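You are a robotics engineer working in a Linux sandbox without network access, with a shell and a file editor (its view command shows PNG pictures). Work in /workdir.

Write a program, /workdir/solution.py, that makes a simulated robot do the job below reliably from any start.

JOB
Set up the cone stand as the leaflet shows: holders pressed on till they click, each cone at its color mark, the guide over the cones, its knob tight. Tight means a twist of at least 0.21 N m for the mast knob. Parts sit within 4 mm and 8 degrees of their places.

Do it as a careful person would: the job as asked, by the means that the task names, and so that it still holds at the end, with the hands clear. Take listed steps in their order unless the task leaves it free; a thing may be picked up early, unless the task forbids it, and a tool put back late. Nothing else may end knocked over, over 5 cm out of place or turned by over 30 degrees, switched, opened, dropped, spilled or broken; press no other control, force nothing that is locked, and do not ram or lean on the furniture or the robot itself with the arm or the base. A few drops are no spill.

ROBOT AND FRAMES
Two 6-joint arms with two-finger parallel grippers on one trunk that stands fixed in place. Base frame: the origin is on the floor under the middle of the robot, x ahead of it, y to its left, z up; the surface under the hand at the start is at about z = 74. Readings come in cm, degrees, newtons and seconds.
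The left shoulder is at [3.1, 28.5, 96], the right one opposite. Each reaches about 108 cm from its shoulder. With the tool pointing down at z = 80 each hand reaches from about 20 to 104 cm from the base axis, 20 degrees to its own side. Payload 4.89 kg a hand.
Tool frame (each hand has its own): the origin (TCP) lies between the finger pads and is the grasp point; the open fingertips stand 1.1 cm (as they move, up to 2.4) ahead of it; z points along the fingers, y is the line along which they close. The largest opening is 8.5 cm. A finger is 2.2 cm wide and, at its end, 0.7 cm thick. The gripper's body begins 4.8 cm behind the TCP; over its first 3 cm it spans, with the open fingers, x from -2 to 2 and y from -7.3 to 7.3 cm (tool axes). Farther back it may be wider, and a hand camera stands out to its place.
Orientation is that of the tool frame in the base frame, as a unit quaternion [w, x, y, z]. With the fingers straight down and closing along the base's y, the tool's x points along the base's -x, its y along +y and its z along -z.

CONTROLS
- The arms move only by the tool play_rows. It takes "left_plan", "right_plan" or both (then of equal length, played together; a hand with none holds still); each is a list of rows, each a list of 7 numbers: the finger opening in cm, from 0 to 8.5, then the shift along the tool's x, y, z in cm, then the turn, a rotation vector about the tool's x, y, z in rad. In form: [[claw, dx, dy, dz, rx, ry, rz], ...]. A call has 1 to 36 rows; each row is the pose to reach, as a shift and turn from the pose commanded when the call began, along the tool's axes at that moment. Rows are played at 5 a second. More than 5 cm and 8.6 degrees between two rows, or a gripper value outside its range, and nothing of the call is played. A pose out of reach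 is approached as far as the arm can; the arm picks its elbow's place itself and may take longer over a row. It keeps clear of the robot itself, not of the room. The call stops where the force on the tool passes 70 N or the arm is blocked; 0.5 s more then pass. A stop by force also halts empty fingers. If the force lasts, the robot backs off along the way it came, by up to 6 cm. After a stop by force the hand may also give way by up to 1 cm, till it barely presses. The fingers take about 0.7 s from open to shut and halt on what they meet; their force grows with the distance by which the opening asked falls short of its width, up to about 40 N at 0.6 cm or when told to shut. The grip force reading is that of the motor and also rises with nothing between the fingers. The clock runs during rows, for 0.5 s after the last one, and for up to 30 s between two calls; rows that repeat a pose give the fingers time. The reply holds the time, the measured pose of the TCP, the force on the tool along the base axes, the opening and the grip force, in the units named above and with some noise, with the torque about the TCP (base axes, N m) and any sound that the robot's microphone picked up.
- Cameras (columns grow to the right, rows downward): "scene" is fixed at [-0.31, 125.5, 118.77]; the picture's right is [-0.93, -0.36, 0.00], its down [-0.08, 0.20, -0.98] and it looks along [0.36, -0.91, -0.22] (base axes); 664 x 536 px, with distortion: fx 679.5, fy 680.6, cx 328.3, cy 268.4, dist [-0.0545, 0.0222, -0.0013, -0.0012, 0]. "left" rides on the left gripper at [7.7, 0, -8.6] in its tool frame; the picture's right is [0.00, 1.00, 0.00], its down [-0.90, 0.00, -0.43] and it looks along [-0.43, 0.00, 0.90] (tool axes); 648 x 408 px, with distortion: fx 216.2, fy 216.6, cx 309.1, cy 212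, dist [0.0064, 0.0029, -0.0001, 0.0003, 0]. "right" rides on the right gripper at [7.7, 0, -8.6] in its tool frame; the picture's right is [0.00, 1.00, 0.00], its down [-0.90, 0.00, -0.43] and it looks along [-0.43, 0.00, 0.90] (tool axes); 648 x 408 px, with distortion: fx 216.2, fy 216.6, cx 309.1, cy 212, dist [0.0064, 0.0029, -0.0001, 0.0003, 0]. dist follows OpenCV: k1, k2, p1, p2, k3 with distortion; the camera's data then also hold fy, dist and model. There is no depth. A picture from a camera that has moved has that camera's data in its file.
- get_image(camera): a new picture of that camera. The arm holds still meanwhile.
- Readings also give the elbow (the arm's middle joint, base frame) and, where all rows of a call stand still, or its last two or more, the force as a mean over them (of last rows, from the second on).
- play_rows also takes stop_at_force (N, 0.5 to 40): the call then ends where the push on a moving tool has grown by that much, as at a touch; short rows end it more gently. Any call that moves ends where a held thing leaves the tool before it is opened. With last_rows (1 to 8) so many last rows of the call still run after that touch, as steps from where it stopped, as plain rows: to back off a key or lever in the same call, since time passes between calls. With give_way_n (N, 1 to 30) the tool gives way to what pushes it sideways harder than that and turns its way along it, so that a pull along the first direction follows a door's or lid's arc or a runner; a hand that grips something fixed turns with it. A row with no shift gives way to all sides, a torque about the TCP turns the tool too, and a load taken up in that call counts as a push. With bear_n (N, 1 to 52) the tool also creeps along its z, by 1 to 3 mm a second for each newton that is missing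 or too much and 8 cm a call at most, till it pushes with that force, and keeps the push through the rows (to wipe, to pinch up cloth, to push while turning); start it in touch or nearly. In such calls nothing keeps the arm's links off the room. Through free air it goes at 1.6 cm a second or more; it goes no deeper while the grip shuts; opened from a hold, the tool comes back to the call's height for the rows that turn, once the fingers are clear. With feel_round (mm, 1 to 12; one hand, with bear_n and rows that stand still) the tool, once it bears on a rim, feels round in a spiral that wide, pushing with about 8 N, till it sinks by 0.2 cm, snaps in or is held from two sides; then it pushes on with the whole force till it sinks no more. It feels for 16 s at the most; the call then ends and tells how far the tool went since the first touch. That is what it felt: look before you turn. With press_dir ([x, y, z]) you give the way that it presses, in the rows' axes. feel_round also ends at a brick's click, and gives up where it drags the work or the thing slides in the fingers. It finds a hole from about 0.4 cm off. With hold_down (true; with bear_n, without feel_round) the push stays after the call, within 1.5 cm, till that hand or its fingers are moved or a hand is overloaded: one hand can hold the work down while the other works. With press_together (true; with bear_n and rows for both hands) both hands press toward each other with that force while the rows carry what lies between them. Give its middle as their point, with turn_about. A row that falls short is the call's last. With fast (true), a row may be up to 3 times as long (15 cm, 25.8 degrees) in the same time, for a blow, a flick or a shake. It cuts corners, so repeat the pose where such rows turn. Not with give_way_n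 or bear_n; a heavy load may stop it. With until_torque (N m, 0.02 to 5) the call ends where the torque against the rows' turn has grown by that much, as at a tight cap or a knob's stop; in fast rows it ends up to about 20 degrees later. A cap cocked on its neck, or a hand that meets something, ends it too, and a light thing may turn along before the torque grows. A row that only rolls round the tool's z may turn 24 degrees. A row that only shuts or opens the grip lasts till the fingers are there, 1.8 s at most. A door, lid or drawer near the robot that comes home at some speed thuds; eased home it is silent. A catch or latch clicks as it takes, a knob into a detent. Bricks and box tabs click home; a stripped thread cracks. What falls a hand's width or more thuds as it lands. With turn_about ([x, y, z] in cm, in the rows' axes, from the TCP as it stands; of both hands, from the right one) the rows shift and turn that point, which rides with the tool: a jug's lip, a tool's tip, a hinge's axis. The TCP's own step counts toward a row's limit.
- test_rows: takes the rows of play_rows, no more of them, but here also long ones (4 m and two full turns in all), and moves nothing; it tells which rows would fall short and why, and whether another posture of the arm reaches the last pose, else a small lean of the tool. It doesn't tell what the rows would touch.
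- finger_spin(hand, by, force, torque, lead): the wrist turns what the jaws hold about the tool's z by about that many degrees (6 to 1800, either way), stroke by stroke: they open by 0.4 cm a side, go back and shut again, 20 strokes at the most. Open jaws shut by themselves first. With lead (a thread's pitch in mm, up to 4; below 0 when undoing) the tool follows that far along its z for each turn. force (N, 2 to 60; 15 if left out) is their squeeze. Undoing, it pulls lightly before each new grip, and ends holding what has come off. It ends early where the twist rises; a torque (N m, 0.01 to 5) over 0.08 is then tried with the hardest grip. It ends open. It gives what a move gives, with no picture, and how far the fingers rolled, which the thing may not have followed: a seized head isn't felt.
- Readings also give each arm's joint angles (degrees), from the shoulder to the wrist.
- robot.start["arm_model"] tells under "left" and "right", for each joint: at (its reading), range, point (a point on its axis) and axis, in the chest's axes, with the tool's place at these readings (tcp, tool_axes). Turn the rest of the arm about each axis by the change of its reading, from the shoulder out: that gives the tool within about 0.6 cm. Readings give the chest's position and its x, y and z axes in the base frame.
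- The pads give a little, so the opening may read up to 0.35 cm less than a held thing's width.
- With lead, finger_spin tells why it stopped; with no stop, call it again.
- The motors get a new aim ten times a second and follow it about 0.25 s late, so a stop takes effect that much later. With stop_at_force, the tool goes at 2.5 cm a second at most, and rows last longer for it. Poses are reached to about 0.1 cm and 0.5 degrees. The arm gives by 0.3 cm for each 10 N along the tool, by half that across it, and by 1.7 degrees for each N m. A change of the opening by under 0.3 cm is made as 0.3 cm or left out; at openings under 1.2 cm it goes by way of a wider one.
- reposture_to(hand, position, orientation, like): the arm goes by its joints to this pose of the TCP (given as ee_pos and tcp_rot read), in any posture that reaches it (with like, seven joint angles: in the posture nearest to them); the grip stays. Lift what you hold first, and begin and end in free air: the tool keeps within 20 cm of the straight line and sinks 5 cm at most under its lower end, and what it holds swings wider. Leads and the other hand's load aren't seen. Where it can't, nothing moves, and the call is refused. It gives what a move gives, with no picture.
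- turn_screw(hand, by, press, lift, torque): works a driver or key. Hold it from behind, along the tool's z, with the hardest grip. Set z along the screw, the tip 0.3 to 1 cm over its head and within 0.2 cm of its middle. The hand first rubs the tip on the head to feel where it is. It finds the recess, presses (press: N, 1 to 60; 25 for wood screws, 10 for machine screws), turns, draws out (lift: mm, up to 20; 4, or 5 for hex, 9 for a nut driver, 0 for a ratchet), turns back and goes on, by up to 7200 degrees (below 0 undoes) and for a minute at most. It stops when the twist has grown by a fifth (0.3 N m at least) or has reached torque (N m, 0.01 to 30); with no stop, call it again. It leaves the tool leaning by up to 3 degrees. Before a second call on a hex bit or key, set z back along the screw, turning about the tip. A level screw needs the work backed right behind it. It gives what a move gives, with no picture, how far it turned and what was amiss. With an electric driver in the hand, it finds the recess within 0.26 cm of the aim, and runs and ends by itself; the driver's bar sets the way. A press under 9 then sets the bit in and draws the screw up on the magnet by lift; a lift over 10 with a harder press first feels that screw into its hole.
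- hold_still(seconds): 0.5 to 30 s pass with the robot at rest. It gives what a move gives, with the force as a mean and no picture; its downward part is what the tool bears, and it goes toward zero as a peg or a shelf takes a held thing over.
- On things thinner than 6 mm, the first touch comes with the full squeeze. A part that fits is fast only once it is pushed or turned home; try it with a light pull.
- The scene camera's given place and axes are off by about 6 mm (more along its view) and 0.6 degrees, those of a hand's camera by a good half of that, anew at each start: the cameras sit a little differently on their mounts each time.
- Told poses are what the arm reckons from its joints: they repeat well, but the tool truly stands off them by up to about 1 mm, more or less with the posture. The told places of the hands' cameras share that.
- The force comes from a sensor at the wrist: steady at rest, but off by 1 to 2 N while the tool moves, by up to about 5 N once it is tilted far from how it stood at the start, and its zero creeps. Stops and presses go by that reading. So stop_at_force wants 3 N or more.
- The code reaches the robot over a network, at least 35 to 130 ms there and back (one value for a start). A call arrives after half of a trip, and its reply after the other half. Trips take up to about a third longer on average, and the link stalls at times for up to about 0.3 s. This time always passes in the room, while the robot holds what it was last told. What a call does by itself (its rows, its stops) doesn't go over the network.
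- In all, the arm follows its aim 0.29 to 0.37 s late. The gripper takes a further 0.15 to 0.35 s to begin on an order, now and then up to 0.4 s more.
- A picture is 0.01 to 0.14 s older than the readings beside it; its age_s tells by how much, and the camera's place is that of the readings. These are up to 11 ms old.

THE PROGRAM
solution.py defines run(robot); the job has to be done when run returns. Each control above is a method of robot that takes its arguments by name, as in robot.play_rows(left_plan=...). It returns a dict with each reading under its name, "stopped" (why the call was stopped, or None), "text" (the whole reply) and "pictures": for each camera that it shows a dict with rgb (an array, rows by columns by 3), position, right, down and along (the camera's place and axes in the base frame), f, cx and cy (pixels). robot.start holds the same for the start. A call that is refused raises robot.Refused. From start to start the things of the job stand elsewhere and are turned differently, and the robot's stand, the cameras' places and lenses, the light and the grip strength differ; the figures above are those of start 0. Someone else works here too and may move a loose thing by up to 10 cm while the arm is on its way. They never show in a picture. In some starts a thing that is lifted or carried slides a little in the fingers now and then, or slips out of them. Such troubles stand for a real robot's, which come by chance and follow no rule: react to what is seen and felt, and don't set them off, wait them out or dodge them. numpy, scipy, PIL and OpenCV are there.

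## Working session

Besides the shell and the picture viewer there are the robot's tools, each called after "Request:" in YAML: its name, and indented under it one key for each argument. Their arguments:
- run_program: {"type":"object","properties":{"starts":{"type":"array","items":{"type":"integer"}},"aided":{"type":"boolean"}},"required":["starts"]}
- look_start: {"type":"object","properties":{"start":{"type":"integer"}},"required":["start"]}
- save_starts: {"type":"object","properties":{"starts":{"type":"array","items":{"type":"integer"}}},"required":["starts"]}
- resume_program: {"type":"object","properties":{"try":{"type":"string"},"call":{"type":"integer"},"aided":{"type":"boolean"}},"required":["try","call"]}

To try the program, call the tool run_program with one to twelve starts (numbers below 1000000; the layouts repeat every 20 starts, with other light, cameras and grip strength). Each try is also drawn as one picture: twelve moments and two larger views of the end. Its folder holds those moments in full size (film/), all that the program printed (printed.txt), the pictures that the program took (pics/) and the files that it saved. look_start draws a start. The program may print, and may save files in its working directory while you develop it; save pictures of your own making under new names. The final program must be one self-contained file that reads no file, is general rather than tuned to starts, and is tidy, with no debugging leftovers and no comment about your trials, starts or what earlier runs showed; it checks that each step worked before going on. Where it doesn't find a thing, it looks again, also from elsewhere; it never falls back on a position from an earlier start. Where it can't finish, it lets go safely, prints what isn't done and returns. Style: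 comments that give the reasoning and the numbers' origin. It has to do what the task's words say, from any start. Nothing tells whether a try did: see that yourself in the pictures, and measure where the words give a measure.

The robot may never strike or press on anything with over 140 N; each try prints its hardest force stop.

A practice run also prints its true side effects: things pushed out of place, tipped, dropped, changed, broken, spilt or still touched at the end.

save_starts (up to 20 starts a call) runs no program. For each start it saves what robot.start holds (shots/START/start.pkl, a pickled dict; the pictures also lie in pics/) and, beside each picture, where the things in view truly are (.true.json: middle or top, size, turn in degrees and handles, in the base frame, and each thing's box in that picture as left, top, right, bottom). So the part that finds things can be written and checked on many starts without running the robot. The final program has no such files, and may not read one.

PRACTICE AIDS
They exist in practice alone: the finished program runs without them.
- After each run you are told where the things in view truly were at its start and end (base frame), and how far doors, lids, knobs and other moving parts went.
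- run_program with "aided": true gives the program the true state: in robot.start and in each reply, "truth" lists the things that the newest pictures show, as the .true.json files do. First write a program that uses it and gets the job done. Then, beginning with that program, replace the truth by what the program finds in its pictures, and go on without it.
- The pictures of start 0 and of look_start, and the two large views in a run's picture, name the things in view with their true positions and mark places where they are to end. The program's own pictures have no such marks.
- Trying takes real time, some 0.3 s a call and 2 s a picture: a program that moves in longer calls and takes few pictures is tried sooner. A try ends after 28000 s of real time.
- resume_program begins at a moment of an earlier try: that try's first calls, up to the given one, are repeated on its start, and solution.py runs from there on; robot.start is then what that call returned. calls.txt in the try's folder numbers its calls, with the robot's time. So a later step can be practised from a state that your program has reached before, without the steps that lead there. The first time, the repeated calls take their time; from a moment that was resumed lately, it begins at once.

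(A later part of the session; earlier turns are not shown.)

Request:
run_program:
  starts: [201,206,207,216,218,200,202,203,204,205,208,209]

```text
start 201: the program ran to its end; ended at 1077 s after 476 calls; force stops 0; side effects: none; picture: runs/051_start201/film.png
truly, at the start (base frame, cm): cone stand base middle [62.9, 1.9, 78.7], turned -90.0 degrees; thread cone middle [60.2, 36.8, 80.6], turned 167.0 degrees; thread cone middle [41.6, 25.7, 80.6], turned 29.0 degrees; thread cone middle [62.2, 24.1, 80.6], turned 98.0 degrees; thread cone middle [47.8, 38.5, 80.6], turned 151.0 degrees; lower mast middle [66.7, -20.2, 81.9], turned -90.0 degrees; mast rod middle [66.6, -28.2, 82.7], turned -90.0 degrees; thread guide middle [47.3, 2.0, 77.0], turned -90.0 degrees; cone holder middle [42.0, -26.4, 77.1], turned -31.0 degrees; cone holder middle [41.4, -35.0, 77.1], turned -106.0 degrees; cone holder middle [54.1, -29.0, 77.1], turned -93.0 degrees; cone holder middle [61.9, -41.1, 76.9], turned -57.0 degrees; mast knob middle [41.9, -19.7, 75.8], turned -33.0 degrees; cone stand board middle [56.3, 1.9, 75.6], turned -90.0 degrees; cone stand leaflet middle [87.7, 7.7, 87.3], turned -101.0 degrees
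truly, at the end (base frame, cm): cone stand base middle [62.9, 1.9, 78.7], turned -90.0 degrees; thread cone middle [60.2, 36.8, 80.6], turned 167.0 degrees; thread cone middle [41.6, 25.7, 80.6], turned 29.0 degrees; thread cone middle [62.2, 24.1, 80.6], turned 98.0 degrees; thread cone middle [47.8, 38.5, 80.6], turned 151.0 degrees; lower mast middle [66.7, -20.2, 81.9], turned -90.0 degrees; mast rod middle [66.6, -28.2, 82.7], turned -90.0 degrees; thread guide middle [47.3, 2.0, 77.0], turned -90.0 degrees; cone holder middle [61.1, 5.6, 78.8], turned -49.0 degrees; cone holder middle [61.1, -1.9, 78.8], turned -92.0 degrees; cone holder middle [61.1, 13.1, 78.8], turned -93.0 degrees; cone holder middle [61.9, -41.1, 76.9], turned -57.0 degrees; mast knob middle [41.9, -19.7, 75.8], turned -33.0 degrees
Trouble with the holder: a move was refused (row 1 steps farther than a row can; nothing moved).
Trouble with the holder: a move was refused (row 1 steps farther than a row can; nothing moved).
Trouble with the holder: a move was refused (row 1 steps farther than a row can; nothing moved).
Trouble with the holder: it isn't where it was.
Trouble with the holder: it isn't where it was.
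Trouble with the holder: it isn't where it was.
Trouble with the holder: it isn't where it was.
Trouble with the holder: it was gone when the hand got there.
Trouble with the holder: it isn't where it was.
Trouble with the holder: it isn't where it was.
Stopping: the holder couldn't be fitted.
Not in place: guide, cone, cone, cone, cone, mast, rod, holder, knob

start 206: the program ran to its end; ended at 1828 s after 931 calls; force stops 0; side effects: none; picture: runs/051_start206/film.png
truly, at the start (base frame, cm): cone stand base middle [78.1, -4.0, 78.7], turned -90.0 degrees; thread cone middle [75.4, 34.6, 80.6], turned 147.0 degrees; thread cone middle [56.8, 14.9, 80.6], turned -26.0 degrees; thread cone middle [78.9, 15.9, 80.6], turned -177.0 degrees; thread cone middle [66.4, 34.9, 80.6], turned 158.0 degrees; lower mast middle [82.0, -26.0, 81.9], turned -90.0 degrees; mast rod middle [82.0, -34.0, 82.7], turned -90.0 degrees; thread guide middle [62.5, -4.0, 77.0], turned -90.0 degrees; cone holder middle [65.0, -30.6, 77.1], turned 4.0 degrees; cone holder middle [63.7, -47.4, 76.8], turned 168.0 degrees; cone holder middle [74.0, -31.0, 77.1], turned 86.0 degrees; cone holder middle [74.2, -45.2, 77.1], turned 97.0 degrees; mast knob middle [67.8, -22.8, 75.8], turned -53.0 degrees; cone stand board middle [71.5, -4.0, 75.6], turned -90.0 degrees
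truly, at the end (base frame, cm): cone stand base middle [78.0, -4.0, 78.7], turned -90.0 degrees; thread cone middle [76.2, 7.3, 82.7], turned 176.0 degrees; thread cone middle [76.2, -0.2, 82.7], turned 19.0 degrees; thread cone middle [76.2, -7.7, 82.7], turned 153.0 degrees; thread cone middle [76.2, -15.2, 82.7], turned 128.0 degrees; lower mast middle [82.5, -4.0, 83.5], turned -90.0 degrees; mast rod middle [82.1, -4.0, 95.3], turned -90.0 degrees; thread guide middle [78.9, -3.9, 100.7], turned -91.0 degrees; cone holder middle [76.2, -0.3, 78.7], turned 32.0 degrees; cone holder middle [76.2, -15.2, 78.7], turned -161.0 degrees; cone holder middle [76.2, 7.2, 78.8], turned 114.0 degrees; cone holder middle [76.2, -7.8, 78.7], turned 128.0 degrees; mast knob middle [81.7, -4.0, 102.8], turned -67.0 degrees
Trouble with the holder: it isn't where it was.
Trouble with the holder: it isn't where it was.
Trouble with the holder: it isn't where it was.
Trouble with the holder: it isn't where it was.
Trouble with the holder: it isn't where it was.
Trouble with the holder: it isn't where it was.
Trouble with the holder: it isn't where it was.
The stand is set up.

start 207: the program ran to its end; ended at 890 s after 520 calls; force stops 0; side effects: none; picture: runs/051_start207/film.png
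truly, at the start (base frame, cm): cone stand base middle [78.5, 11.3, 78.7], turned -90.0 degrees; thread cone middle [75.9, 43.7, 80.6], turned -14.0 degrees; thread cone middle [67.5, 35.4, 80.6], turned -101.0 degrees; thread cone middle [78.0, 34.0, 80.6], turned -36.0 degrees; thread cone middle [67.5, 50.1, 80.6], turned 101.0 degrees; lower mast middle [82.4, -10.7, 81.9], turned -90.0 degrees; mast rod middle [82.3, -18.7, 82.7], turned -90.0 degrees; thread guide middle [63.0, 11.4, 77.0], turned -90.0 degrees; cone holder middle [68.6, -13.4, 77.1], turned 72.0 degrees; cone holder middle [66.5, -31.8, 76.9], turned -18.0 degrees; cone holder middle [76.7, -9.5, 77.1], turned -121.0 degrees; cone holder middle [76.6, -26.5, 77.1], turned 11.0 degrees; mast knob middle [57.0, -6.1, 75.8], turned 71.0 degrees; cone stand board middle [72.0, 11.3, 75.6], turned -90.0 degrees
truly, at the end (base frame, cm): cone stand base middle [78.5, 11.3, 78.7], turned -90.0 degrees; thread cone middle [76.8, 22.6, 82.7], turned 32.0 degrees; thread cone middle [76.7, 15.0, 82.7], turned -131.0 degrees; thread cone middle [76.8, 7.6, 82.7], turned 9.0 degrees; thread cone middle [76.7, 0.1, 82.7], turned 100.0 degrees; lower mast middle [83.0, 11.3, 83.5], turned -90.0 degrees; mast rod middle [82.6, 11.3, 95.3], turned -90.0 degrees; thread guide middle [79.4, 11.4, 100.7], turned -91.0 degrees; cone holder middle [76.8, 15.1, 78.7], turned 86.0 degrees; cone holder middle [76.7, 0.1, 78.7], turned 71.0 degrees; cone holder middle [76.8, 22.6, 78.7], turned -91.0 degrees; cone holder middle [76.7, 7.6, 78.7], turned 40.0 degrees; mast knob middle [82.2, 11.3, 102.8], turned 58.0 degrees
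The stand is set up.

start 216: the program ran to its end; ended at 908 s after 512 calls; force stops 0; side effects: none; picture: runs/051_start216/film.png
truly, at the start (base frame, cm): cone stand base middle [77.1, 3.4, 78.7], turned -87.0 degrees; thread cone middle [70.8, 38.1, 80.6], turned 158.0 degrees; thread cone middle [65.5, 29.3, 80.6], turned -102.0 degrees; thread cone middle [80.4, 27.1, 80.6], turned 98.0 degrees; thread cone middle [66.2, 47.4, 80.6], turned -42.0 degrees; lower mast middle [82.0, -16.0, 81.9], turned -90.0 degrees; mast rod middle [82.0, -24.0, 82.7], turned -90.0 degrees; thread guide middle [62.5, 6.0, 77.0], turned -90.0 degrees; cone holder middle [54.0, -23.1, 76.8], turned -81.0 degrees; cone holder middle [61.4, -31.6, 77.1], turned 128.0 degrees; cone holder middle [72.9, -16.6, 77.1], turned -9.0 degrees; cone holder middle [69.8, -32.1, 77.1], turned 123.0 degrees; mast knob middle [62.5, -11.8, 75.8], turned -145.0 degrees; cone stand board middle [71.5, 6.0, 75.6], turned -90.0 degrees
truly, at the end (base frame, cm): cone stand base middle [77.2, 3.4, 78.7], turned -87.0 degrees; thread cone middle [74.8, 14.5, 82.7], turned 116.0 degrees; thread cone middle [75.2, 7.1, 82.7], turned -144.0 degrees; thread cone middle [75.5, -0.4, 82.7], turned 56.0 degrees; thread cone middle [75.9, -7.9, 82.7], turned -38.0 degrees; lower mast middle [81.6, 3.6, 83.5], turned -87.0 degrees; mast rod middle [81.2, 3.6, 95.3], turned -87.0 degrees; thread guide middle [78.1, 3.4, 100.7], turned -88.0 degrees; cone holder middle [75.2, 7.1, 78.7], turned -121.0 degrees; cone holder middle [75.9, -7.9, 78.7], turned 87.0 degrees; cone holder middle [74.7, 14.5, 78.7], turned -4.0 degrees; cone holder middle [75.6, -0.4, 78.7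], turned 96.0 degrees
The stand is set up.

start 218: the program ran to its end; ended at 883 s after 512 calls; force stops 0; side effects: none; picture: runs/051_start218/film.png
truly, at the start (base frame, cm): cone stand base middle [78.1, 11.0, 78.7], turned -90.0 degrees; thread cone middle [78.9, 47.2, 80.6], turned -134.0 degrees; thread cone middle [56.9, 39.7, 80.6], turned -168.0 degrees; thread cone middle [68.7, 32.0, 80.6], turned 94.0 degrees; thread cone middle [66.5, 46.0, 80.6], turned 79.0 degrees; lower mast middle [82.0, -11.0, 81.9], turned -90.0 degrees; mast rod middle [82.0, -19.0, 82.7], turned -90.0 degrees; thread guide middle [62.5, 11.0, 77.0], turned -90.0 degrees; cone holder middle [63.0, -19.0, 77.1], turned 9.0 degrees; cone holder middle [57.2, -27.2, 77.1], turned -128.0 degrees; cone holder middle [73.7, -13.5, 77.1], turned -154.0 degrees; cone holder middle [69.7, -27.9, 77.1], turned 20.0 degrees; mast knob middle [54.8, -8.1, 75.5], turned -18.0 degrees; cone stand board middle [71.5, 11.0, 75.6], turned -90.0 degrees
truly, at the end (base frame, cm): cone stand base middle [78.0, 11.0, 78.7], turned -90.0 degrees; thread cone middle [76.2, 22.2, 82.7], turned -88.0 degrees; thread cone middle [76.1, 14.7, 82.7], turned -137.0 degrees; thread cone middle [76.3, 7.3, 82.7], turned 125.0 degrees; thread cone middle [76.3, -0.2, 82.7], turned 79.0 degrees; lower mast middle [82.5, 11.0, 83.5], turned -90.0 degrees; mast rod middle [82.1, 11.0, 95.3], turned -90.0 degrees; thread guide middle [78.9, 11.0, 100.7], turned -91.0 degrees; cone holder middle [76.2, 14.7, 78.7], turned 38.0 degrees; cone holder middle [76.2, -0.2, 78.7], turned -173.0 degrees; cone holder middle [76.2, 22.2, 78.7], turned 176.0 degrees; cone holder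 middle [76.2, 7.2, 78.7], turned 69.0 degrees; mast knob middle [81.7, 11.0, 102.8], turned -30.0 degrees
The stand is set up.

start 200: the program ran to its end; ended at 870 s after 516 calls; force stops 0; side effects: none; picture: runs/051_start200/film.png
truly, at the start (base frame, cm): cone stand base middle [62.6, 6.7, 78.7], turned -90.0 degrees; thread cone middle [59.7, 44.8, 80.6], turned 145.0 degrees; thread cone middle [50.7, 28.5, 80.6], turned 177.0 degrees; thread cone middle [60.8, 30.3, 80.6], turned 144.0 degrees; thread cone middle [47.8, 43.5, 80.6], turned 114.0 degrees; lower mast middle [66.7, -15.3, 81.9], turned -90.0 degrees; mast rod middle [66.8, -23.3, 82.7], turned -90.0 degrees; thread guide middle [47.0, 6.6, 77.0], turned -90.0 degrees; cone holder middle [46.5, -26.9, 77.1], turned 90.0 degrees; cone holder middle [42.8, -34.9, 77.1], turned 17.0 degrees; cone holder middle [56.5, -16.1, 77.1], turned 45.0 degrees; cone holder middle [59.7, -30.9, 77.1], turned 136.0 degrees; mast knob middle [48.7, -11.9, 75.8], turned 90.0 degrees; cone stand board middle [56.0, 6.6, 75.6], turned -90.0 degrees; cone stand leaflet middle [86.6, 5.4, 87.3], turned -85.0 degrees
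truly, at the end (base frame, cm): cone stand base middle [62.6, 6.7, 78.7], turned -90.0 degrees; thread cone middle [60.6, 17.9, 82.7], turned 101.0 degrees; thread cone middle [60.7, 10.5, 82.7], turned 132.0 degrees; thread cone middle [60.7, 3.0, 82.7], turned 115.0 degrees; thread cone middle [60.7, -4.6, 82.7], turned 114.0 degrees; lower mast middle [67.0, 6.7, 83.5], turned -90.0 degrees; mast rod middle [66.6, 6.7, 95.3], turned -90.0 degrees; thread guide middle [63.5, 6.7, 100.7], turned -90.0 degrees; cone holder middle [60.7, 10.4, 78.7], turned 47.0 degrees; cone holder middle [60.9, -4.6, 78.7], turned 46.0 degrees; cone holder middle [60.6, 17.9, 78.8], turned 45.0 degrees; cone holder middle [60.8, 2.9, 78.7], turned 91.0 degrees; mast knob middle [66.3, 6.7, 102.8], turned 78.0 degrees
Trouble with the holder: it was gone when the hand got there.
The stand is set up.

start 202: the program ran to its end; ended at 885 s after 509 calls; force stops 0; side effects: none; picture: runs/051_start202/film.png
truly, at the start (base frame, cm): cone stand base middle [72.9, 13.0, 78.7], turned -89.0 degrees; thread cone middle [72.1, 43.7, 80.6], turned -43.0 degrees; thread cone middle [58.7, 33.1, 80.6], turned -48.0 degrees; thread cone middle [70.2, 34.6, 80.6], turned 17.0 degrees; thread cone middle [59.9, 51.8, 80.6], turned -132.0 degrees; lower mast middle [77.2, -8.9, 81.9], turned -89.0 degrees; mast rod middle [77.3, -16.9, 82.7], turned -89.0 degrees; thread guide middle [57.3, 12.8, 77.0], turned -89.0 degrees; cone holder middle [57.7, -19.4, 77.1], turned -154.0 degrees; cone holder middle [52.6, -28.7, 77.1], turned -128.0 degrees; cone holder middle [68.7, -11.6, 77.1], turned 49.0 degrees; cone holder middle [71.2, -25.0, 77.1], turned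 -154.0 degrees; mast knob middle [58.8, -8.2, 75.8], turned -177.0 degrees; cone stand board middle [66.3, 12.9, 75.6], turned -89.0 degrees
truly, at the end (base frame, cm): cone stand base middle [72.9, 13.0, 78.7], turned -89.0 degrees; thread cone middle [70.9, 24.2, 82.7], turned -89.0 degrees; thread cone middle [71.1, 16.7, 82.7], turned -93.0 degrees; thread cone middle [71.2, 9.2, 82.7], turned -28.0 degrees; thread cone middle [71.2, 1.8, 82.7], turned -133.0 degrees; lower mast middle [77.3, 13.1, 83.5], turned -89.0 degrees; mast rod middle [76.9, 13.1, 95.3], turned -89.0 degrees; thread guide middle [73.8, 13.1, 100.7], turned -90.0 degrees; cone holder middle [71.0, 16.7, 78.7], turned 176.0 degrees; cone holder middle [71.2, 1.8, 78.7], turned -159.0 degrees; cone holder middle [70.9, 24.2, 78.7], turned 34.0 degrees; cone holder middle [71.1, 9.3, 78.7], turned 176.0 degrees; mast knob middle [76.6, 13.1, 102.8], turned 167.0 degrees
The stand is set up.

start 203: the program ran to its end; ended at 798 s after 486 calls; force stops 0; side effects: none; picture: runs/051_start203/film.png
truly, at the start (base frame, cm): cone stand base middle [67.8, -2.5, 78.7], turned -90.0 degrees; thread cone middle [65.3, 37.7, 80.6], turned -118.0 degrees; thread cone middle [48.4, 20.8, 80.6], turned -25.0 degrees; thread cone middle [66.1, 22.5, 80.6], turned -7.0 degrees; thread cone middle [53.7, 34.1, 80.6], turned 58.0 degrees; lower mast middle [71.9, -24.4, 81.9], turned -90.0 degrees; mast rod middle [72.0, -32.4, 82.7], turned -90.0 degrees; thread guide middle [52.3, -2.5, 77.0], turned -90.0 degrees; cone holder middle [45.5, -27.7, 77.1], turned -64.0 degrees; cone holder middle [46.1, -42.7, 77.1], turned 74.0 degrees; cone holder middle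 [59.7, -27.3, 77.1], turned 14.0 degrees; cone holder middle [58.3, -40.4, 77.1], turned 14.0 degrees; mast knob middle [47.3, -19.2, 75.8], turned -160.0 degrees; cone stand board middle [61.3, -2.5, 75.6], turned -90.0 degrees
truly, at the end (base frame, cm): cone stand base middle [67.8, -2.4, 78.7], turned -90.0 degrees; thread cone middle [66.0, 8.7, 82.7], turned -87.0 degrees; thread cone middle [65.9, 1.3, 82.7], turned 20.0 degrees; thread cone middle [66.1, -6.1, 82.7], turned -37.0 degrees; thread cone middle [66.0, -13.7, 82.7], turned 58.0 degrees; lower mast middle [72.3, -2.4, 83.5], turned -90.0 degrees; mast rod middle [71.9, -2.5, 95.3], turned -90.0 degrees; thread guide middle [68.7, -2.5, 100.7], turned -91.0 degrees; cone holder middle [66.0, 1.3, 78.7], turned -111.0 degrees; cone holder middle [66.1, -13.7, 78.7], turned 58.0 degrees; cone holder middle [65.9, 8.8, 78.7], turned 14.0 degrees; cone holder middle [66.0, -6.2, 78.7], turned 44.0 degrees; mast knob middle [71.5, -2.5, 102.8], turned -175.0 degrees
The stand is set up.

start 204: the program ran to its end; ended at 871 s after 490 calls; force stops 0; side effects: none; picture: runs/051_start204/film.png
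truly, at the start (base frame, cm): cone stand base middle [57.7, 10.3, 78.7], turned -90.0 degrees; thread cone middle [55.8, 51.4, 80.6], turned 18.0 degrees; thread cone middle [45.7, 29.7, 80.6], turned -100.0 degrees; thread cone middle [55.1, 32.6, 80.6], turned -152.0 degrees; thread cone middle [42.1, 41.0, 80.6], turned -151.0 degrees; lower mast middle [61.8, -11.7, 81.9], turned -90.0 degrees; mast rod middle [61.9, -19.7, 82.7], turned -90.0 degrees; thread guide middle [42.2, 10.2, 77.0], turned -90.0 degrees; cone holder middle [36.2, -18.3, 77.1], turned -63.0 degrees; cone holder middle [35.8, -26.3, 77.1], turned -41.0 degrees; cone holder middle [52.9, -9.9, 77.1], turned -41.0 degrees; cone holder middle [54.7, -24.7, 77.1], turned 8.0 degrees; mast knob middle [35.6, -7.2, 75.8], turned 54.0 degrees; cone stand board middle [51.2, 10.2, 75.6], turned -90.0 degrees; cone stand leaflet middle [84.4, 15.3, 87.3], turned -95.0 degrees
truly, at the end (base frame, cm): cone stand base middle [57.7, 10.3, 78.7], turned -90.0 degrees; thread cone middle [55.9, 21.6, 82.7], turned -27.0 degrees; thread cone middle [56.0, 14.0, 82.7], turned -145.0 degrees; thread cone middle [55.9, 6.5, 82.7], turned 178.0 degrees; thread cone middle [55.9, -1.0, 82.7], turned -150.0 degrees; lower mast middle [62.2, 10.3, 83.5], turned -90.0 degrees; mast rod middle [61.8, 10.3, 95.3], turned -90.0 degrees; thread guide middle [58.7, 10.3, 100.7], turned -91.0 degrees; cone holder middle [55.9, 14.1, 78.7], turned -35.0 degrees; cone holder middle [56.0, -1.0, 78.7], turned -7.0 degrees; cone holder middle [55.8, 21.5, 78.7], turned -40.0 degrees; cone holder middle [55.9, 6.5, 78.7], turned 32.0 degrees; mast knob middle [61.4, 10.3, 102.8], turned 39.0 degrees
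The stand is set up.

start 205: the program ran to its end; ended at 868 s after 499 calls; force stops 0; side effects: none; picture: runs/051_start205/film.png
truly, at the start (base frame, cm): cone stand base middle [62.8, 12.6, 78.7], turned -91.0 degrees; thread cone middle [65.3, 47.7, 80.6], turned 165.0 degrees; thread cone middle [44.6, 38.2, 80.6], turned 170.0 degrees; thread cone middle [59.6, 35.7, 80.6], turned -171.0 degrees; thread cone middle [55.3, 44.7, 80.6], turned -77.0 degrees; lower mast middle [66.3, -9.4, 81.9], turned -91.0 degrees; mast rod middle [66.2, -17.4, 82.7], turned -91.0 degrees; thread guide middle [47.2, 12.9, 77.0], turned -91.0 degrees; cone holder middle [41.6, -13.8, 77.1], turned -92.0 degrees; cone holder middle [47.9, -23.8, 77.1], turned 7.0 degrees; cone holder middle [50.8, -10.6, 77.1], turned -155.0 degrees; cone holder middle [58.6, -21.0, 77.1], turned 20.0 degrees; mast knob middle [43.2, -5.6, 75.8], turned 180.0 degrees; cone stand board middle [56.2, 12.8, 75.6], turned -91.0 degrees; cone stand leaflet middle [90.3, 14.9, 87.3], turned -90.0 degrees
truly, at the end (base frame, cm): cone stand base middle [62.8, 12.6, 78.7], turned -91.0 degrees; thread cone middle [61.2, 23.8, 82.7], turned -160.0 degrees; thread cone middle [61.0, 16.4, 82.7], turned -145.0 degrees; thread cone middle [60.9, 8.9, 82.7], turned -126.0 degrees; thread cone middle [60.7, 1.4, 82.7], turned -76.0 degrees; lower mast middle [67.2, 12.6, 83.5], turned -91.0 degrees; mast rod middle [66.8, 12.6, 95.3], turned -91.0 degrees; thread guide middle [63.7, 12.6, 100.7], turned -91.0 degrees; cone holder middle [61.0, 16.4, 78.7], turned -62.0 degrees; cone holder middle [60.7, 1.5, 78.7], turned 31.0 degrees; cone holder middle [61.1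, 23.9, 78.7], turned -155.0 degrees; cone holder middle [60.9, 8.9, 78.7], turned 65.0 degrees; mast knob middle [66.5, 12.6, 102.8], turned 164.0 degrees
The stand is set up.

start 208: the program ran to its end; ended at 843 s after 499 calls; force stops 0; side effects: none; picture: runs/051_start208/film.png
truly, at the start (base frame, cm): cone stand base middle [63.4, 3.7, 78.7], turned -91.0 degrees; thread cone middle [63.3, 41.6, 80.6], turned 68.0 degrees; thread cone middle [50.9, 30.0, 80.6], turned -94.0 degrees; thread cone middle [59.1, 29.8, 80.6], turned -86.0 degrees; thread cone middle [49.0, 40.2, 80.6], turned 114.0 degrees; lower mast middle [67.1, -18.4, 81.9], turned -91.0 degrees; mast rod middle [67.0, -26.4, 82.7], turned -91.0 degrees; thread guide middle [47.8, 3.9, 77.0], turned -91.0 degrees; cone holder middle [43.8, -22.6, 77.1], turned -1.0 degrees; cone holder middle [46.4, -31.6, 77.1], turned 89.0 degrees; cone holder middle [60.5, -21.4, 77.1], turned -74.0 degrees; cone holder middle [63.2, -33.5, 77.1], turned -133.0 degrees; mast knob middle [49.0, -16.5, 75.8], turned 40.0 degrees; cone stand board middle [56.8, 3.8, 75.6], turned -91.0 degrees
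truly, at the end (base frame, cm): cone stand base middle [63.4, 3.7, 78.7], turned -91.0 degrees; thread cone middle [61.7, 14.9, 82.7], turned 113.0 degrees; thread cone middle [61.7, 7.4, 82.7], turned -65.0 degrees; thread cone middle [61.5, -0.1, 82.7], turned -55.0 degrees; thread cone middle [61.5, -7.5, 82.7], turned 114.0 degrees; lower mast middle [67.8, 3.6, 83.5], turned -91.0 degrees; mast rod middle [67.4, 3.6, 95.3], turned -91.0 degrees; thread guide middle [64.3, 3.6, 100.7], turned -91.0 degrees; cone holder middle [61.6, 7.4, 78.7], turned 14.0 degrees; cone holder middle [61.4, -7.6, 78.7], turned 120.0 degrees; cone holder middle [61.7, 14.9, 78.7], turned -74.0 degrees; cone holder middle [61.5, -0.1, 78.7], turned -134.0 degrees
The stand is set up.

start 209: the program ran to its end; ended at 879 s after 516 calls; force stops 0; side effects: none; picture: runs/051_start209/film.png
truly, at the start (base frame, cm): cone stand base middle [72.5, -1.6, 78.7], turned -91.0 degrees; thread cone middle [75.5, 30.2, 80.6], turned 176.0 degrees; thread cone middle [52.3, 21.4, 80.6], turned -43.0 degrees; thread cone middle [73.6, 18.7, 80.6], turned 91.0 degrees; thread cone middle [64.6, 36.7, 80.6], turned -81.0 degrees; lower mast middle [76.0, -23.7, 81.9], turned -91.0 degrees; mast rod middle [75.9, -31.7, 82.7], turned -91.0 degrees; thread guide middle [56.9, -1.3, 77.0], turned -91.0 degrees; cone holder middle [55.4, -28.3, 77.1], turned 89.0 degrees; cone holder middle [52.4, -36.0, 77.1], turned 168.0 degrees; cone holder middle [62.0, -33.4, 77.1], turned -102.0 degrees; cone holder middle [72.8, -42.5, 77.1], turned 23.0 degrees; mast knob middle [60.3, -22.1, 75.8], turned 16.0 degrees; cone stand board middle [65.9, -1.5, 75.6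], turned -91.0 degrees
truly, at the end (base frame, cm): cone stand base middle [72.5, -1.6, 78.7], turned -91.0 degrees; thread cone middle [70.9, 9.7, 82.7], turned -139.0 degrees; thread cone middle [70.8, 2.1, 82.7], turned 3.0 degrees; thread cone middle [70.7, -5.4, 82.7], turned 137.0 degrees; thread cone middle [70.6, -12.8, 82.7], turned -80.0 degrees; lower mast middle [76.9, -1.7, 83.5], turned -91.0 degrees; mast rod middle [76.5, -1.7, 95.3], turned -91.0 degrees; thread guide middle [73.4, -1.7, 100.7], turned -91.0 degrees; cone holder middle [70.8, 9.7, 78.7], turned 90.0 degrees; cone holder middle [70.6, -5.3, 78.7], turned -157.0 degrees; cone holder middle [70.7, 2.2, 78.7], turned -73.0 degrees; cone holder middle [70.5, -12.8, 78.7], turned 61.0 degrees; mast knob middle [76.2, -1.8, 102.8], turned 1.0 degrees
Trouble with the cone: stopped in row 4 (left hand): the held thing left the tool.
The stand is set up.
```

```bash
cd /workdir; ls runs/051_start201/pics/*.png | xargs -n1 basename | tr '\n' ' '; echo; ls runs/051_start206/pics/*.png | xargs -n1 basename | head -40 | tr '\n' ' '; nproc; free -g | head -2; ls -d runs/*_start* | awk -F_start '{n=$2%20; if(n==1||n==6||n==7||n==16) print $0}' | while read d; do [ -f $d/log.pkl ] && [ -f $d/snap_65.pkl -o -n "$(ls $d/snap_6?.pkl 2>/dev/null)" ] && echo $d; done | tr '\n' ' '
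```

```text
000_left.png 000_right.png 000_scene.png 003_left.png 004_right.png 010_left.png 014_left.png 018_left.png 023_left.png 028_left.png 032_left.png 037_left.png 040_left.png 044_left.png 050_right.png 054_right.png 057_right.png 063_right.png 067_right.png 070_right.png 075_right.png 079_right.png 082_right.png 086_right.png 090_right.png 094_right.png 101_right.png 114_right.png 119_right.png 124_right.png 127_right.png 133_right.png 144_right.png 149_right.png 153_right.png 156_right.png 162_right.png 174_right.png 181_left.png 190_left.png 194_left.png 198_left.png 202_left.png 207_left.png 210_left.png 213_left.png 219_right.png 222_right.png 225_right.png 231_left.png 239_left.png 244_left.png 248_left.png 251_left.png 256_left.png 259_left.png 262_left.png 267_right.png 270_right.png 274_right.png 280_left.png 288_left.png 292_left.png 297_left.png 301_left.png 306_left.png 310_left.png 314_left.png 321_left.png 326_left.png 330_left.png 334_left.png 339_left.png 343_left.png 347_left.png 354_left.png 358_left.png 363_left.png 367_left.png 373_left.png 377_left.png 382_left.png 387_left.png 391_left.png 396_left.png 400_left.png 406_right.png 410_right.png 414_right.png 421_right.png 425_right.png 429_right.png 433_right.png 440_left.png 444_left.png 448_left.png 454_right.png 463_left.png 467_left.png 471_left.png 475_left.png 480_left.png 484_left.png 488_left.png 494_left.png 498_left.png 502_left.png 506_left.png 513_right.png 517_right.png 520_right.png 
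000_left.png 000_right.png 000_scene.png 003_left.png 004_right.png 011_left.png 015_left.png 018_left.png 022_left.png 026_left.png 029_left.png 034_left.png 038_left.png 041_left.png 048_right.png 052_right.png 055_right.png 060_right.png 065_right.png 069_right.png 074_right.png 077_right.png 081_right.png 085_right.png 089_right.png 093_right.png 100_right.png 113_right.png 118_right.png 122_right.png 126_right.png 133_right.png 144_right.png 148_right.png 153_right.png 156_right.png 163_right.png 175_right.png 182_left.png 186_left.png 2
               total        used        free      shared  buff/cache   available
Mem:               3           0           3           0           0           3
runs/024_start6 runs/026_start16 runs/027_start16 runs/031_start36 runs/032_start21 runs/035_start16 runs/036_start26 runs/036_start27 runs/037_start27 runs/038_start41 runs/038_start46 runs/038_start47 runs/042_start56 runs/042_start61 runs/047_start101 runs/049_start141 xargs: basename: terminated by signal 13
```

View /workdir/runs/051_start201/film.png

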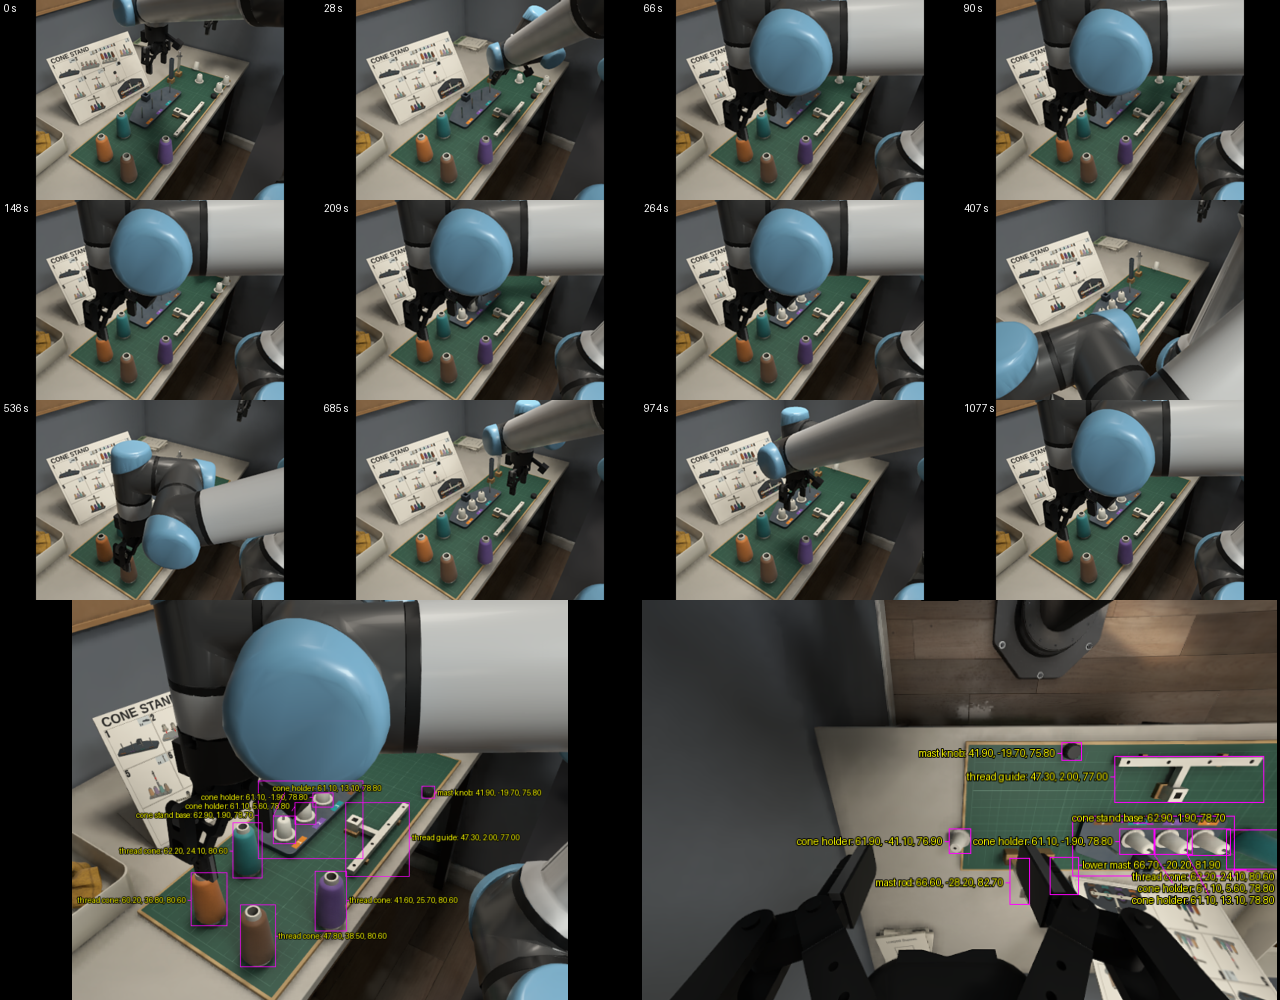

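```bash
cd /workdir; python3 -c "
from PIL import Image
n=[('201','075'),('206','074'),('201','079'),('206','077'),('201','082'),('206','081')]
W=Image.new('RGB',(648*2,408*3))
for i,(s,k) in enumerate(n): W.paste(Image.open(f'runs/051_start{s}/pics/{k}_right.png').convert('RGB'),(648*(i%2),408*(i//2)))
W.save('/tmp/m.png')"; cat dev/p2_models.py | sed -n 1,200p
```

```text
# ---------------------------------------------------------------- shapes of the kit

BRIGHT, DARK, EITHER = 1, -1, 0   # how the inner side of an edge compares with the outer side


def moved_edges(edges, pose):
    return np.hstack([pose @ edges[:, :3], edges[:, 3:6] @ pose.R.T, edges[:, 6:9] @ pose.R.T, edges[:, 9:]])


class Shape:
    """The edges of a part that show in a picture, and convex solids that say what it hides.

    Its origin is the middle of its foot, z is up, and x points to the back of the stand.
    """

    def __init__(self, spacing=0.3):
        self.spacing = spacing
        self.edges = np.zeros((0, 10))   # point, tangent, outward direction, polarity
        self.barrels = []                # round flanks, whose outline depends on the viewpoint
        self.solids = []                 # each an array of planes n . x <= d
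        self.hull = np.zeros((0, 3))     # points about 1.5 cm apart along the solids' borders
        self.off_foot = self             # how it looks when it is tipped over or in the air

    def _add(self, points, tangents, outward, polarity):
        columns = [np.broadcast_to(a, points.shape) for a in (points, tangents, outward)]
        self.edges = np.vstack([self.edges, np.hstack([*columns, np.full((len(points), 1), polarity)])])

    def _border(self, a, b):
        self.hull = np.unique(np.vstack([self.hull, np.linspace(a, b, 2 + int(np.linalg.norm(b - a) / 1.5))]), axis=0)

    def line(self, a, b, outward, polarity=EITHER):
        a, b = np.array(a, float), np.array(b, float)
        n = max(3, int(np.linalg.norm(b - a) / self.spacing))
        margin = min(0.2 / np.linalg.norm(b - a), 0.25)   # corners are blurred, so keep off them
        self._add(a + np.linspace(margin, 1 - margin, n)[:, None] * (b - a), unit(b - a), outward, polarity)

    def outline(self, corners, z, polarity=EITHER):
        """A level polygon, corners counter-clockwise."""
        for a, b in zip(corners, corners[1:] + corners[:1]):
            self.line((*a, z), (*b, z), unit(np.array([b[1] - a[1], a[0] - b[0], 0.0])), polarity)

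    def circle(self, radius, z, polarity=EITHER, at=(0, 0)):
        a = np.linspace(0, 2 * np.pi, max(16, int(2 * np.pi * radius / self.spacing)), endpoint=False)
        out = np.stack([np.cos(a), np.sin(a), 0 * a], 1)
        self._add(out * radius + (*at, z), np.cross(Z, out), out, polarity)

    def solid(self, corners, z0, z1):
        planes = [(0, 0, 1, z1), (0, 0, -1, -z0)]
        for a, b in zip(corners, corners[1:] + corners[:1]):
            n = unit(np.array([b[1] - a[1], a[0] - b[0]], float))
            planes.append((*n, 0, n @ a))
            for ends in (((*a, z0), (*b, z0)), ((*a, z1), (*b, z1)), ((*a, z0), (*a, z1))):
                self._border(*np.array(ends, float))
        self.solids.append(np.array(planes, float))

    def prism(self, corners, z0, z1, top=EITHER, foot=None, uprights=None):
        """A solid with its top edges and, where a polarity is given, its foot and upright edges."""
        self.solid(corners, z0, z1)
        self.outline(corners, z1, top)
        if foot is not None:
            self.outline(corners, z0, foot)
        if uprights is not None:
            for c in corners:
                self.line((*c, z0), (*c, z1), unit(np.append(c - np.mean(corners, 0), 0)), uprights)

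    def barrel(self, r0, z0, r1, z1, polarity=EITHER, at=(0, 0)):
        """A round solid from radius r0 at height z0 to r1 at z1; polarity None leaves its outline out."""
        a = np.linspace(0, 2 * np.pi, 16, endpoint=False)
        n = unit(np.stack([np.cos(a), np.sin(a), np.full(16, (r0 - r1) / (z1 - z0))], 1))
        foot = np.stack([np.cos(a), np.sin(a), 0 * a], 1) * r0 * np.cos(np.pi / 16) + (*at, z0)
        self.solids.append(np.vstack([np.c_[n, (n * foot).sum(1)], (0, 0, 1, z1), (0, 0, -1, -z0)]))
        for out in np.stack([np.cos(a), np.sin(a), 0 * a], 1)[::2]:
            self._border(out * r0 + (*at, z0), out * r1 + (*at, z1))
        if polarity is not None:
            self.barrels.append((r0, z0, r1, z1, polarity, at))

    def join(self, other, pose):
        """Adds another shape that stands upright at that pose."""
        z = pose.p[2]
        self.edges = np.vstack([self.edges, moved_edges(other.edges, pose)])
        self.hull = np.vstack([self.hull, pose @ other.hull])
        for r0, z0, r1, z1, polarity, at in other.barrels:
            self.barrels.append((r0, z0 + z, r1, z1 + z, polarity, (pose @ (*at, 0))[:2]))
        for planes in other.solids:
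            normals = planes[:, :3] @ pose.R.T
            self.solids.append(np.c_[normals, planes[:, 3] + normals @ pose.p])

    @cached_property
    def ball(self):
        """Middle and radius of a ball round the solids."""
        middle = (self.hull.min(0) + self.hull.max(0)) / 2
        return middle, np.linalg.norm(self.hull - middle, axis=1).max()

    def edges_from(self, eye):
        """All edges, with the outlines of the round flanks as seen from eye (in the part's axes)."""
        found = [self.edges]
        for r0, z0, r1, z1, polarity, at in self.barrels:
            e = eye - (*at, 0)
            grazing = (r0 + (r1 - r0) * (e[2] - z0) / (z1 - z0)) / max(flat(e), 1e-6)
            if abs(grazing) < 0.95:
                t = np.linspace(0.08, 0.92, max(3, int((z1 - z0) / self.spacing)))[:, None]
                for a in np.arctan2(e[1], e[0]) + np.arccos(grazing) * np.array([1, -1]):
                    out = np.array([np.cos(a), np.sin(a), 0])
                    low, high = out * r0 + (*at, z0), out * r1 + (*at, z1)
                    rest = np.r_[unit(high - low), out, polarity]
                    found.append(np.hstack([low + t * (high - low), np.tile(rest, (len(t), 1))]))
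        return np.vstack(found)

    def entry(self, starts, rays):
        """After what share of its length each ray enters a solid, 1 if it doesn't (all in the part's axes)."""
        first = np.ones(len(rays))
        for planes in self.solids:
            rate = rays @ planes[:, :3].T
            rate = np.where(np.abs(rate) < 1e-9, 1e-9, rate)
            t = (planes[:, 3] - 0.015 - starts @ planes[:, :3].T) / rate   # 0.015: a part's own edges stay visible
            enter = np.where(rate < 0, t, 0).max(1)
            first = np.where(enter < np.minimum(np.where(rate > 0, t, 1).min(1), first), enter, first)
        return first

    def hides(self, eye, points):
        """Which of the points lie behind one of the solids, seen from eye (all in the part's axes)."""
        rays, (middle, radius) = points - eye, self.ball
        tangent = np.sum((middle - eye) ** 2) - radius ** 2
        if tangent > 0 and (unit(rays) @ (middle - eye) < np.sqrt(tangent)).all():   # all rays pass its ball
            return np.zeros(len(points), bool)
        return self.entry(eye, rays) < 1

    def gap(self, points):
        """How far the points lie outside the solids; near corners this errs on the small side."""
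        return np.min([(points @ planes[:, :3].T - planes[:, 3]).max(1) for planes in self.solids], 0)


def rectangle(x0, x1, y0, y1):
    return [(x0, y0), (x1, y0), (x1, y1), (x0, y1)]


def square(side, x=0.0, y=0.0):
    return rectangle(x - side / 2, x + side / 2, y - side / 2, y + side / 2)


# The sizes of the kit, measured in calibrated close-ups of the hand cameras (good to about 0.03 cm).
PIN_Y = (11.25, 3.75, -3.75, -11.25)   # marks 1 to 4; the base's origin lies in the middle of this row
PLATE_TOP, PIN_TOP = 1.6, 7.6
SOCKET_X, SOCKET_TOP = 6.4, 4.6
MARK_X = -4.0
HOLDER_TOP, FLANGE_TOP = 4.5, 0.5
CONE_TOP = 11.4
MAST_TOP, MAST_BORE = 14.0, 3.0
COLLAR_TOP, ROD_SHOULDER, ROD_TOP = 12.15, 14.25, 15.55
HUB_TOP, BAR_TOP = 2.2, 1.2
GUIDE_REST = 1.0                       # the guide lies on blocks this high
KNOB_TOP = 1.83
STAND_TOP = 29.0                       # when it is complete
BOARD_HALF, BOARD_THICK = np.array([16.0, 42.0]), 0.9


def board_shape():
    """The board that the kit is laid out on: a dark mat in a pale rim, 0.6 cm wide. Its origin is on top."""
    s, (x, y) = Shape(1.5), BOARD_HALF
    s.solid(rectangle(-x, x, -y, y), -BOARD_THICK, 0)
    s.outline(rectangle(0.6 - x, x - 0.6, 0.6 - y, y - 0.6), 0, DARK)
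    return s


def leaflet_shape():
    """An A3 sheet on its prop. Its origin is the middle of its lower edge."""
    s = Shape(1.0)
    s.solid(rectangle(0, 15, -21, 21), 0, 29.7)
    s.line((0, -21, 0), (0, 21, 0), -Z)
    for side in (1, -1):
        s.line((0, 21 * side, 0), (0, 21 * side, 29.7), Y * side, BRIGHT)
    return s


def base_shape():
    s = Shape(0.5)
    s.solid([(-4.9, -15.2), (4.0, -15.2), (8.4, -3.8), (8.4, 3.8), (4.0, 15.2), (-4.9, 15.2)], 0, PLATE_TOP)
    s.line((-4.95, -13.5, PLATE_TOP - 0.15), (-4.95, 13.5, PLATE_TOP - 0.15), -X)
    s.line((8.4, -3.2, PLATE_TOP), (8.4, 3.2, PLATE_TOP), X)
    for side in (1, -1):
        s.line((-3, 15.38 * side, PLATE_TOP), (2.6, 15.38 * side, PLATE_TOP), Y * side)
        s.line((4.63, 13.73 * side, PLATE_TOP), (8.03, 4.73 * side, PLATE_TOP), unit(np.array([9.0, 3.4 * side, 0])))
    s.spacing = 0.3
    s.prism(square(3.2, SOCKET_X), PLATE_TOP, SOCKET_TOP, uprights=EITHER)
    s.outline(square(1.86, SOCKET_X), SOCKET_TOP, DARK)
    for y in PIN_Y:
        z = PLATE_TOP + 0.05   # the marks are labels; their front edges blend with that of the plate
        s.line((MARK_X + 0.7, y - 2, z), (MARK_X + 0.7, y + 2, z), X)
        for side in (1, -1):
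            s.line((MARK_X - 0.7, y + 2 * side, z), (MARK_X + 0.7, y + 2 * side, z), Y * side)
        s.barrel(0.3, PLATE_TOP, 0.3, PIN_TOP - 0.7, at=(0, y))
    return s


def holder_shape(standing=True):
    """While it stands, the flange's side is as dark as the mat; else it is as bright as its top."""
    s = Shape(0.25)
    s.off_foot = holder_shape(False) if standing else s
    s.barrel(2.4, 0, 2.4, FLANGE_TOP, None)
    s.barrel(1.72, FLANGE_TOP, 1.38, HOLDER_TOP - 0.3)
```

View /tmp/m.png

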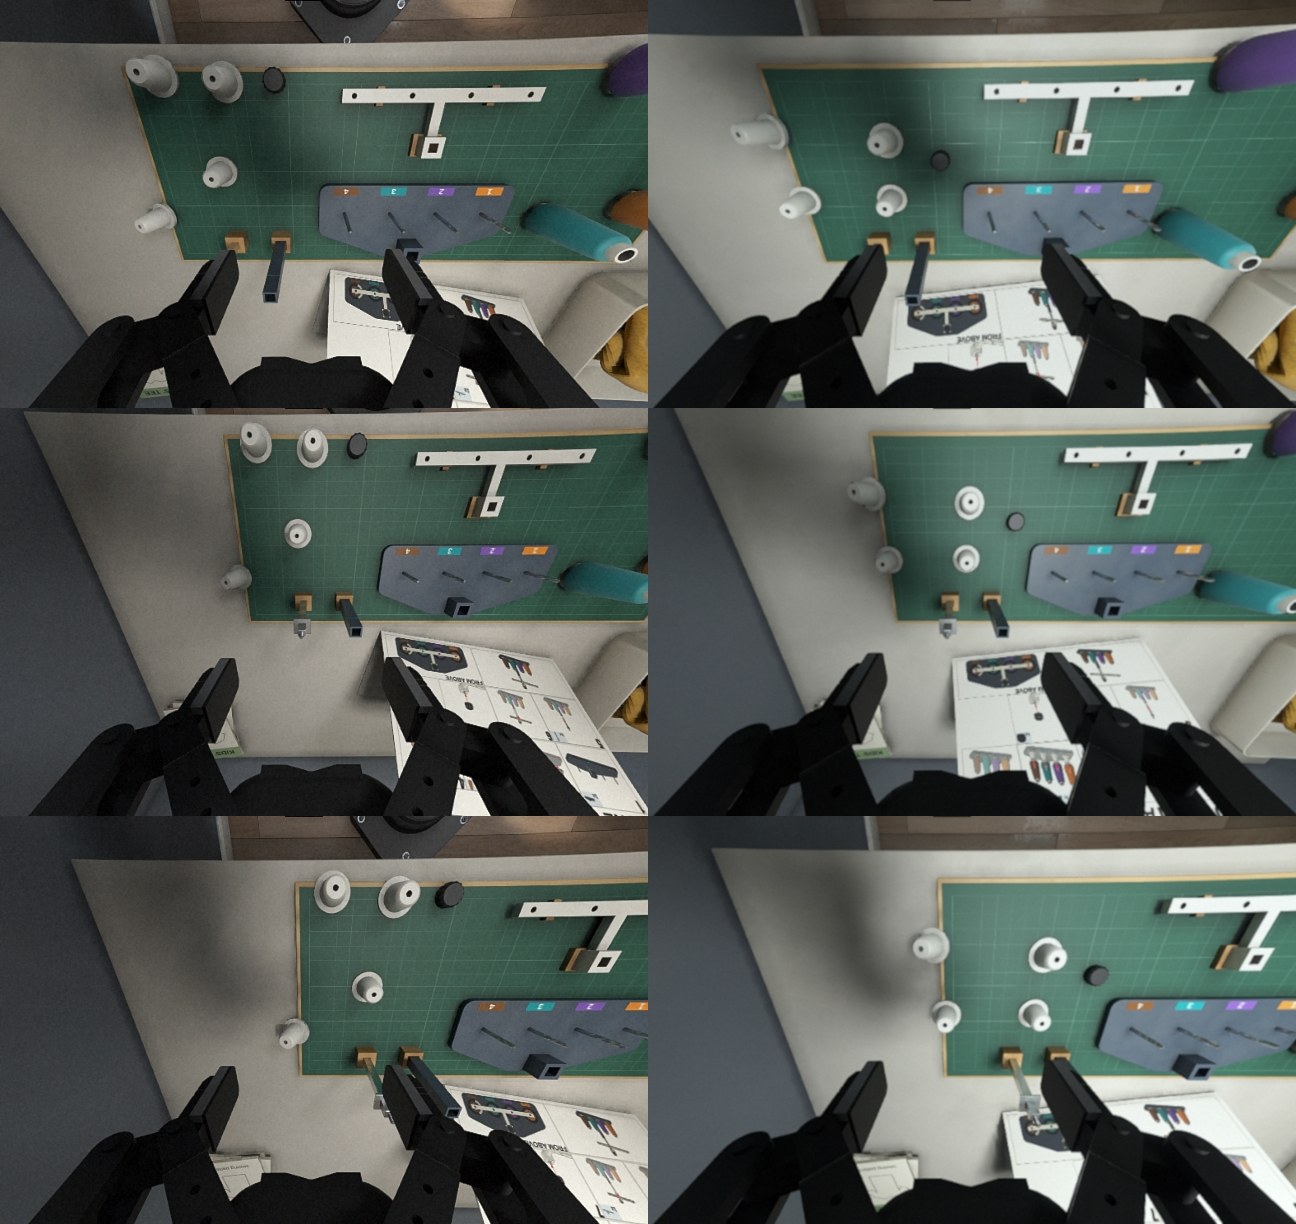

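Request:
save_starts:
  starts: [201,206,207,216,218,101,106,107,116,118,121,126,127,141,138,158]

```text
shots/201: start.pkl, pics/000_scene.true.json, pics/000_right.true.json, pics/000_left.true.json
shots/206: start.pkl, pics/000_scene.true.json, pics/000_right.true.json, pics/000_left.true.json
shots/207: start.pkl, pics/000_scene.true.json, pics/000_right.true.json, pics/000_left.true.json
shots/216: start.pkl, pics/000_scene.true.json, pics/000_right.true.json, pics/000_left.true.json
shots/218: start.pkl, pics/000_scene.true.json, pics/000_right.true.json, pics/000_left.true.json
shots/101: start.pkl, pics/000_scene.true.json, pics/000_right.true.json, pics/000_left.true.json
shots/106: start.pkl, pics/000_scene.true.json, pics/000_right.true.json, pics/000_left.true.json
shots/107: start.pkl, pics/000_scene.true.json, pics/000_right.true.json, pics/000_left.true.json
shots/116: start.pkl, pics/000_scene.true.json, pics/000_right.true.json, pics/000_left.true.json
shots/118: start.pkl, pics/000_scene.true.json, pics/000_right.true.json, pics/000_left.true.json
shots/121: start.pkl, pics/000_scene.true.json, pics/000_right.true.json, pics/000_left.true.json
shots/126: start.pkl, pics/000_scene.true.json, pics/000_right.true.json, pics/000_left.true.json
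shots/127: start.pkl, pics/000_scene.true.json, pics/000_right.true.json, pics/000_left.true.json
shots/141: start.pkl, pics/000_scene.true.json, pics/000_right.true.json, pics/000_left.true.json
shots/138: start.pkl, pics/000_scene.true.json, pics/000_right.true.json, pics/000_left.true.json
shots/158: start.pkl, pics/000_scene.true.json, pics/000_right.true.json, pics/000_left.true.json
```

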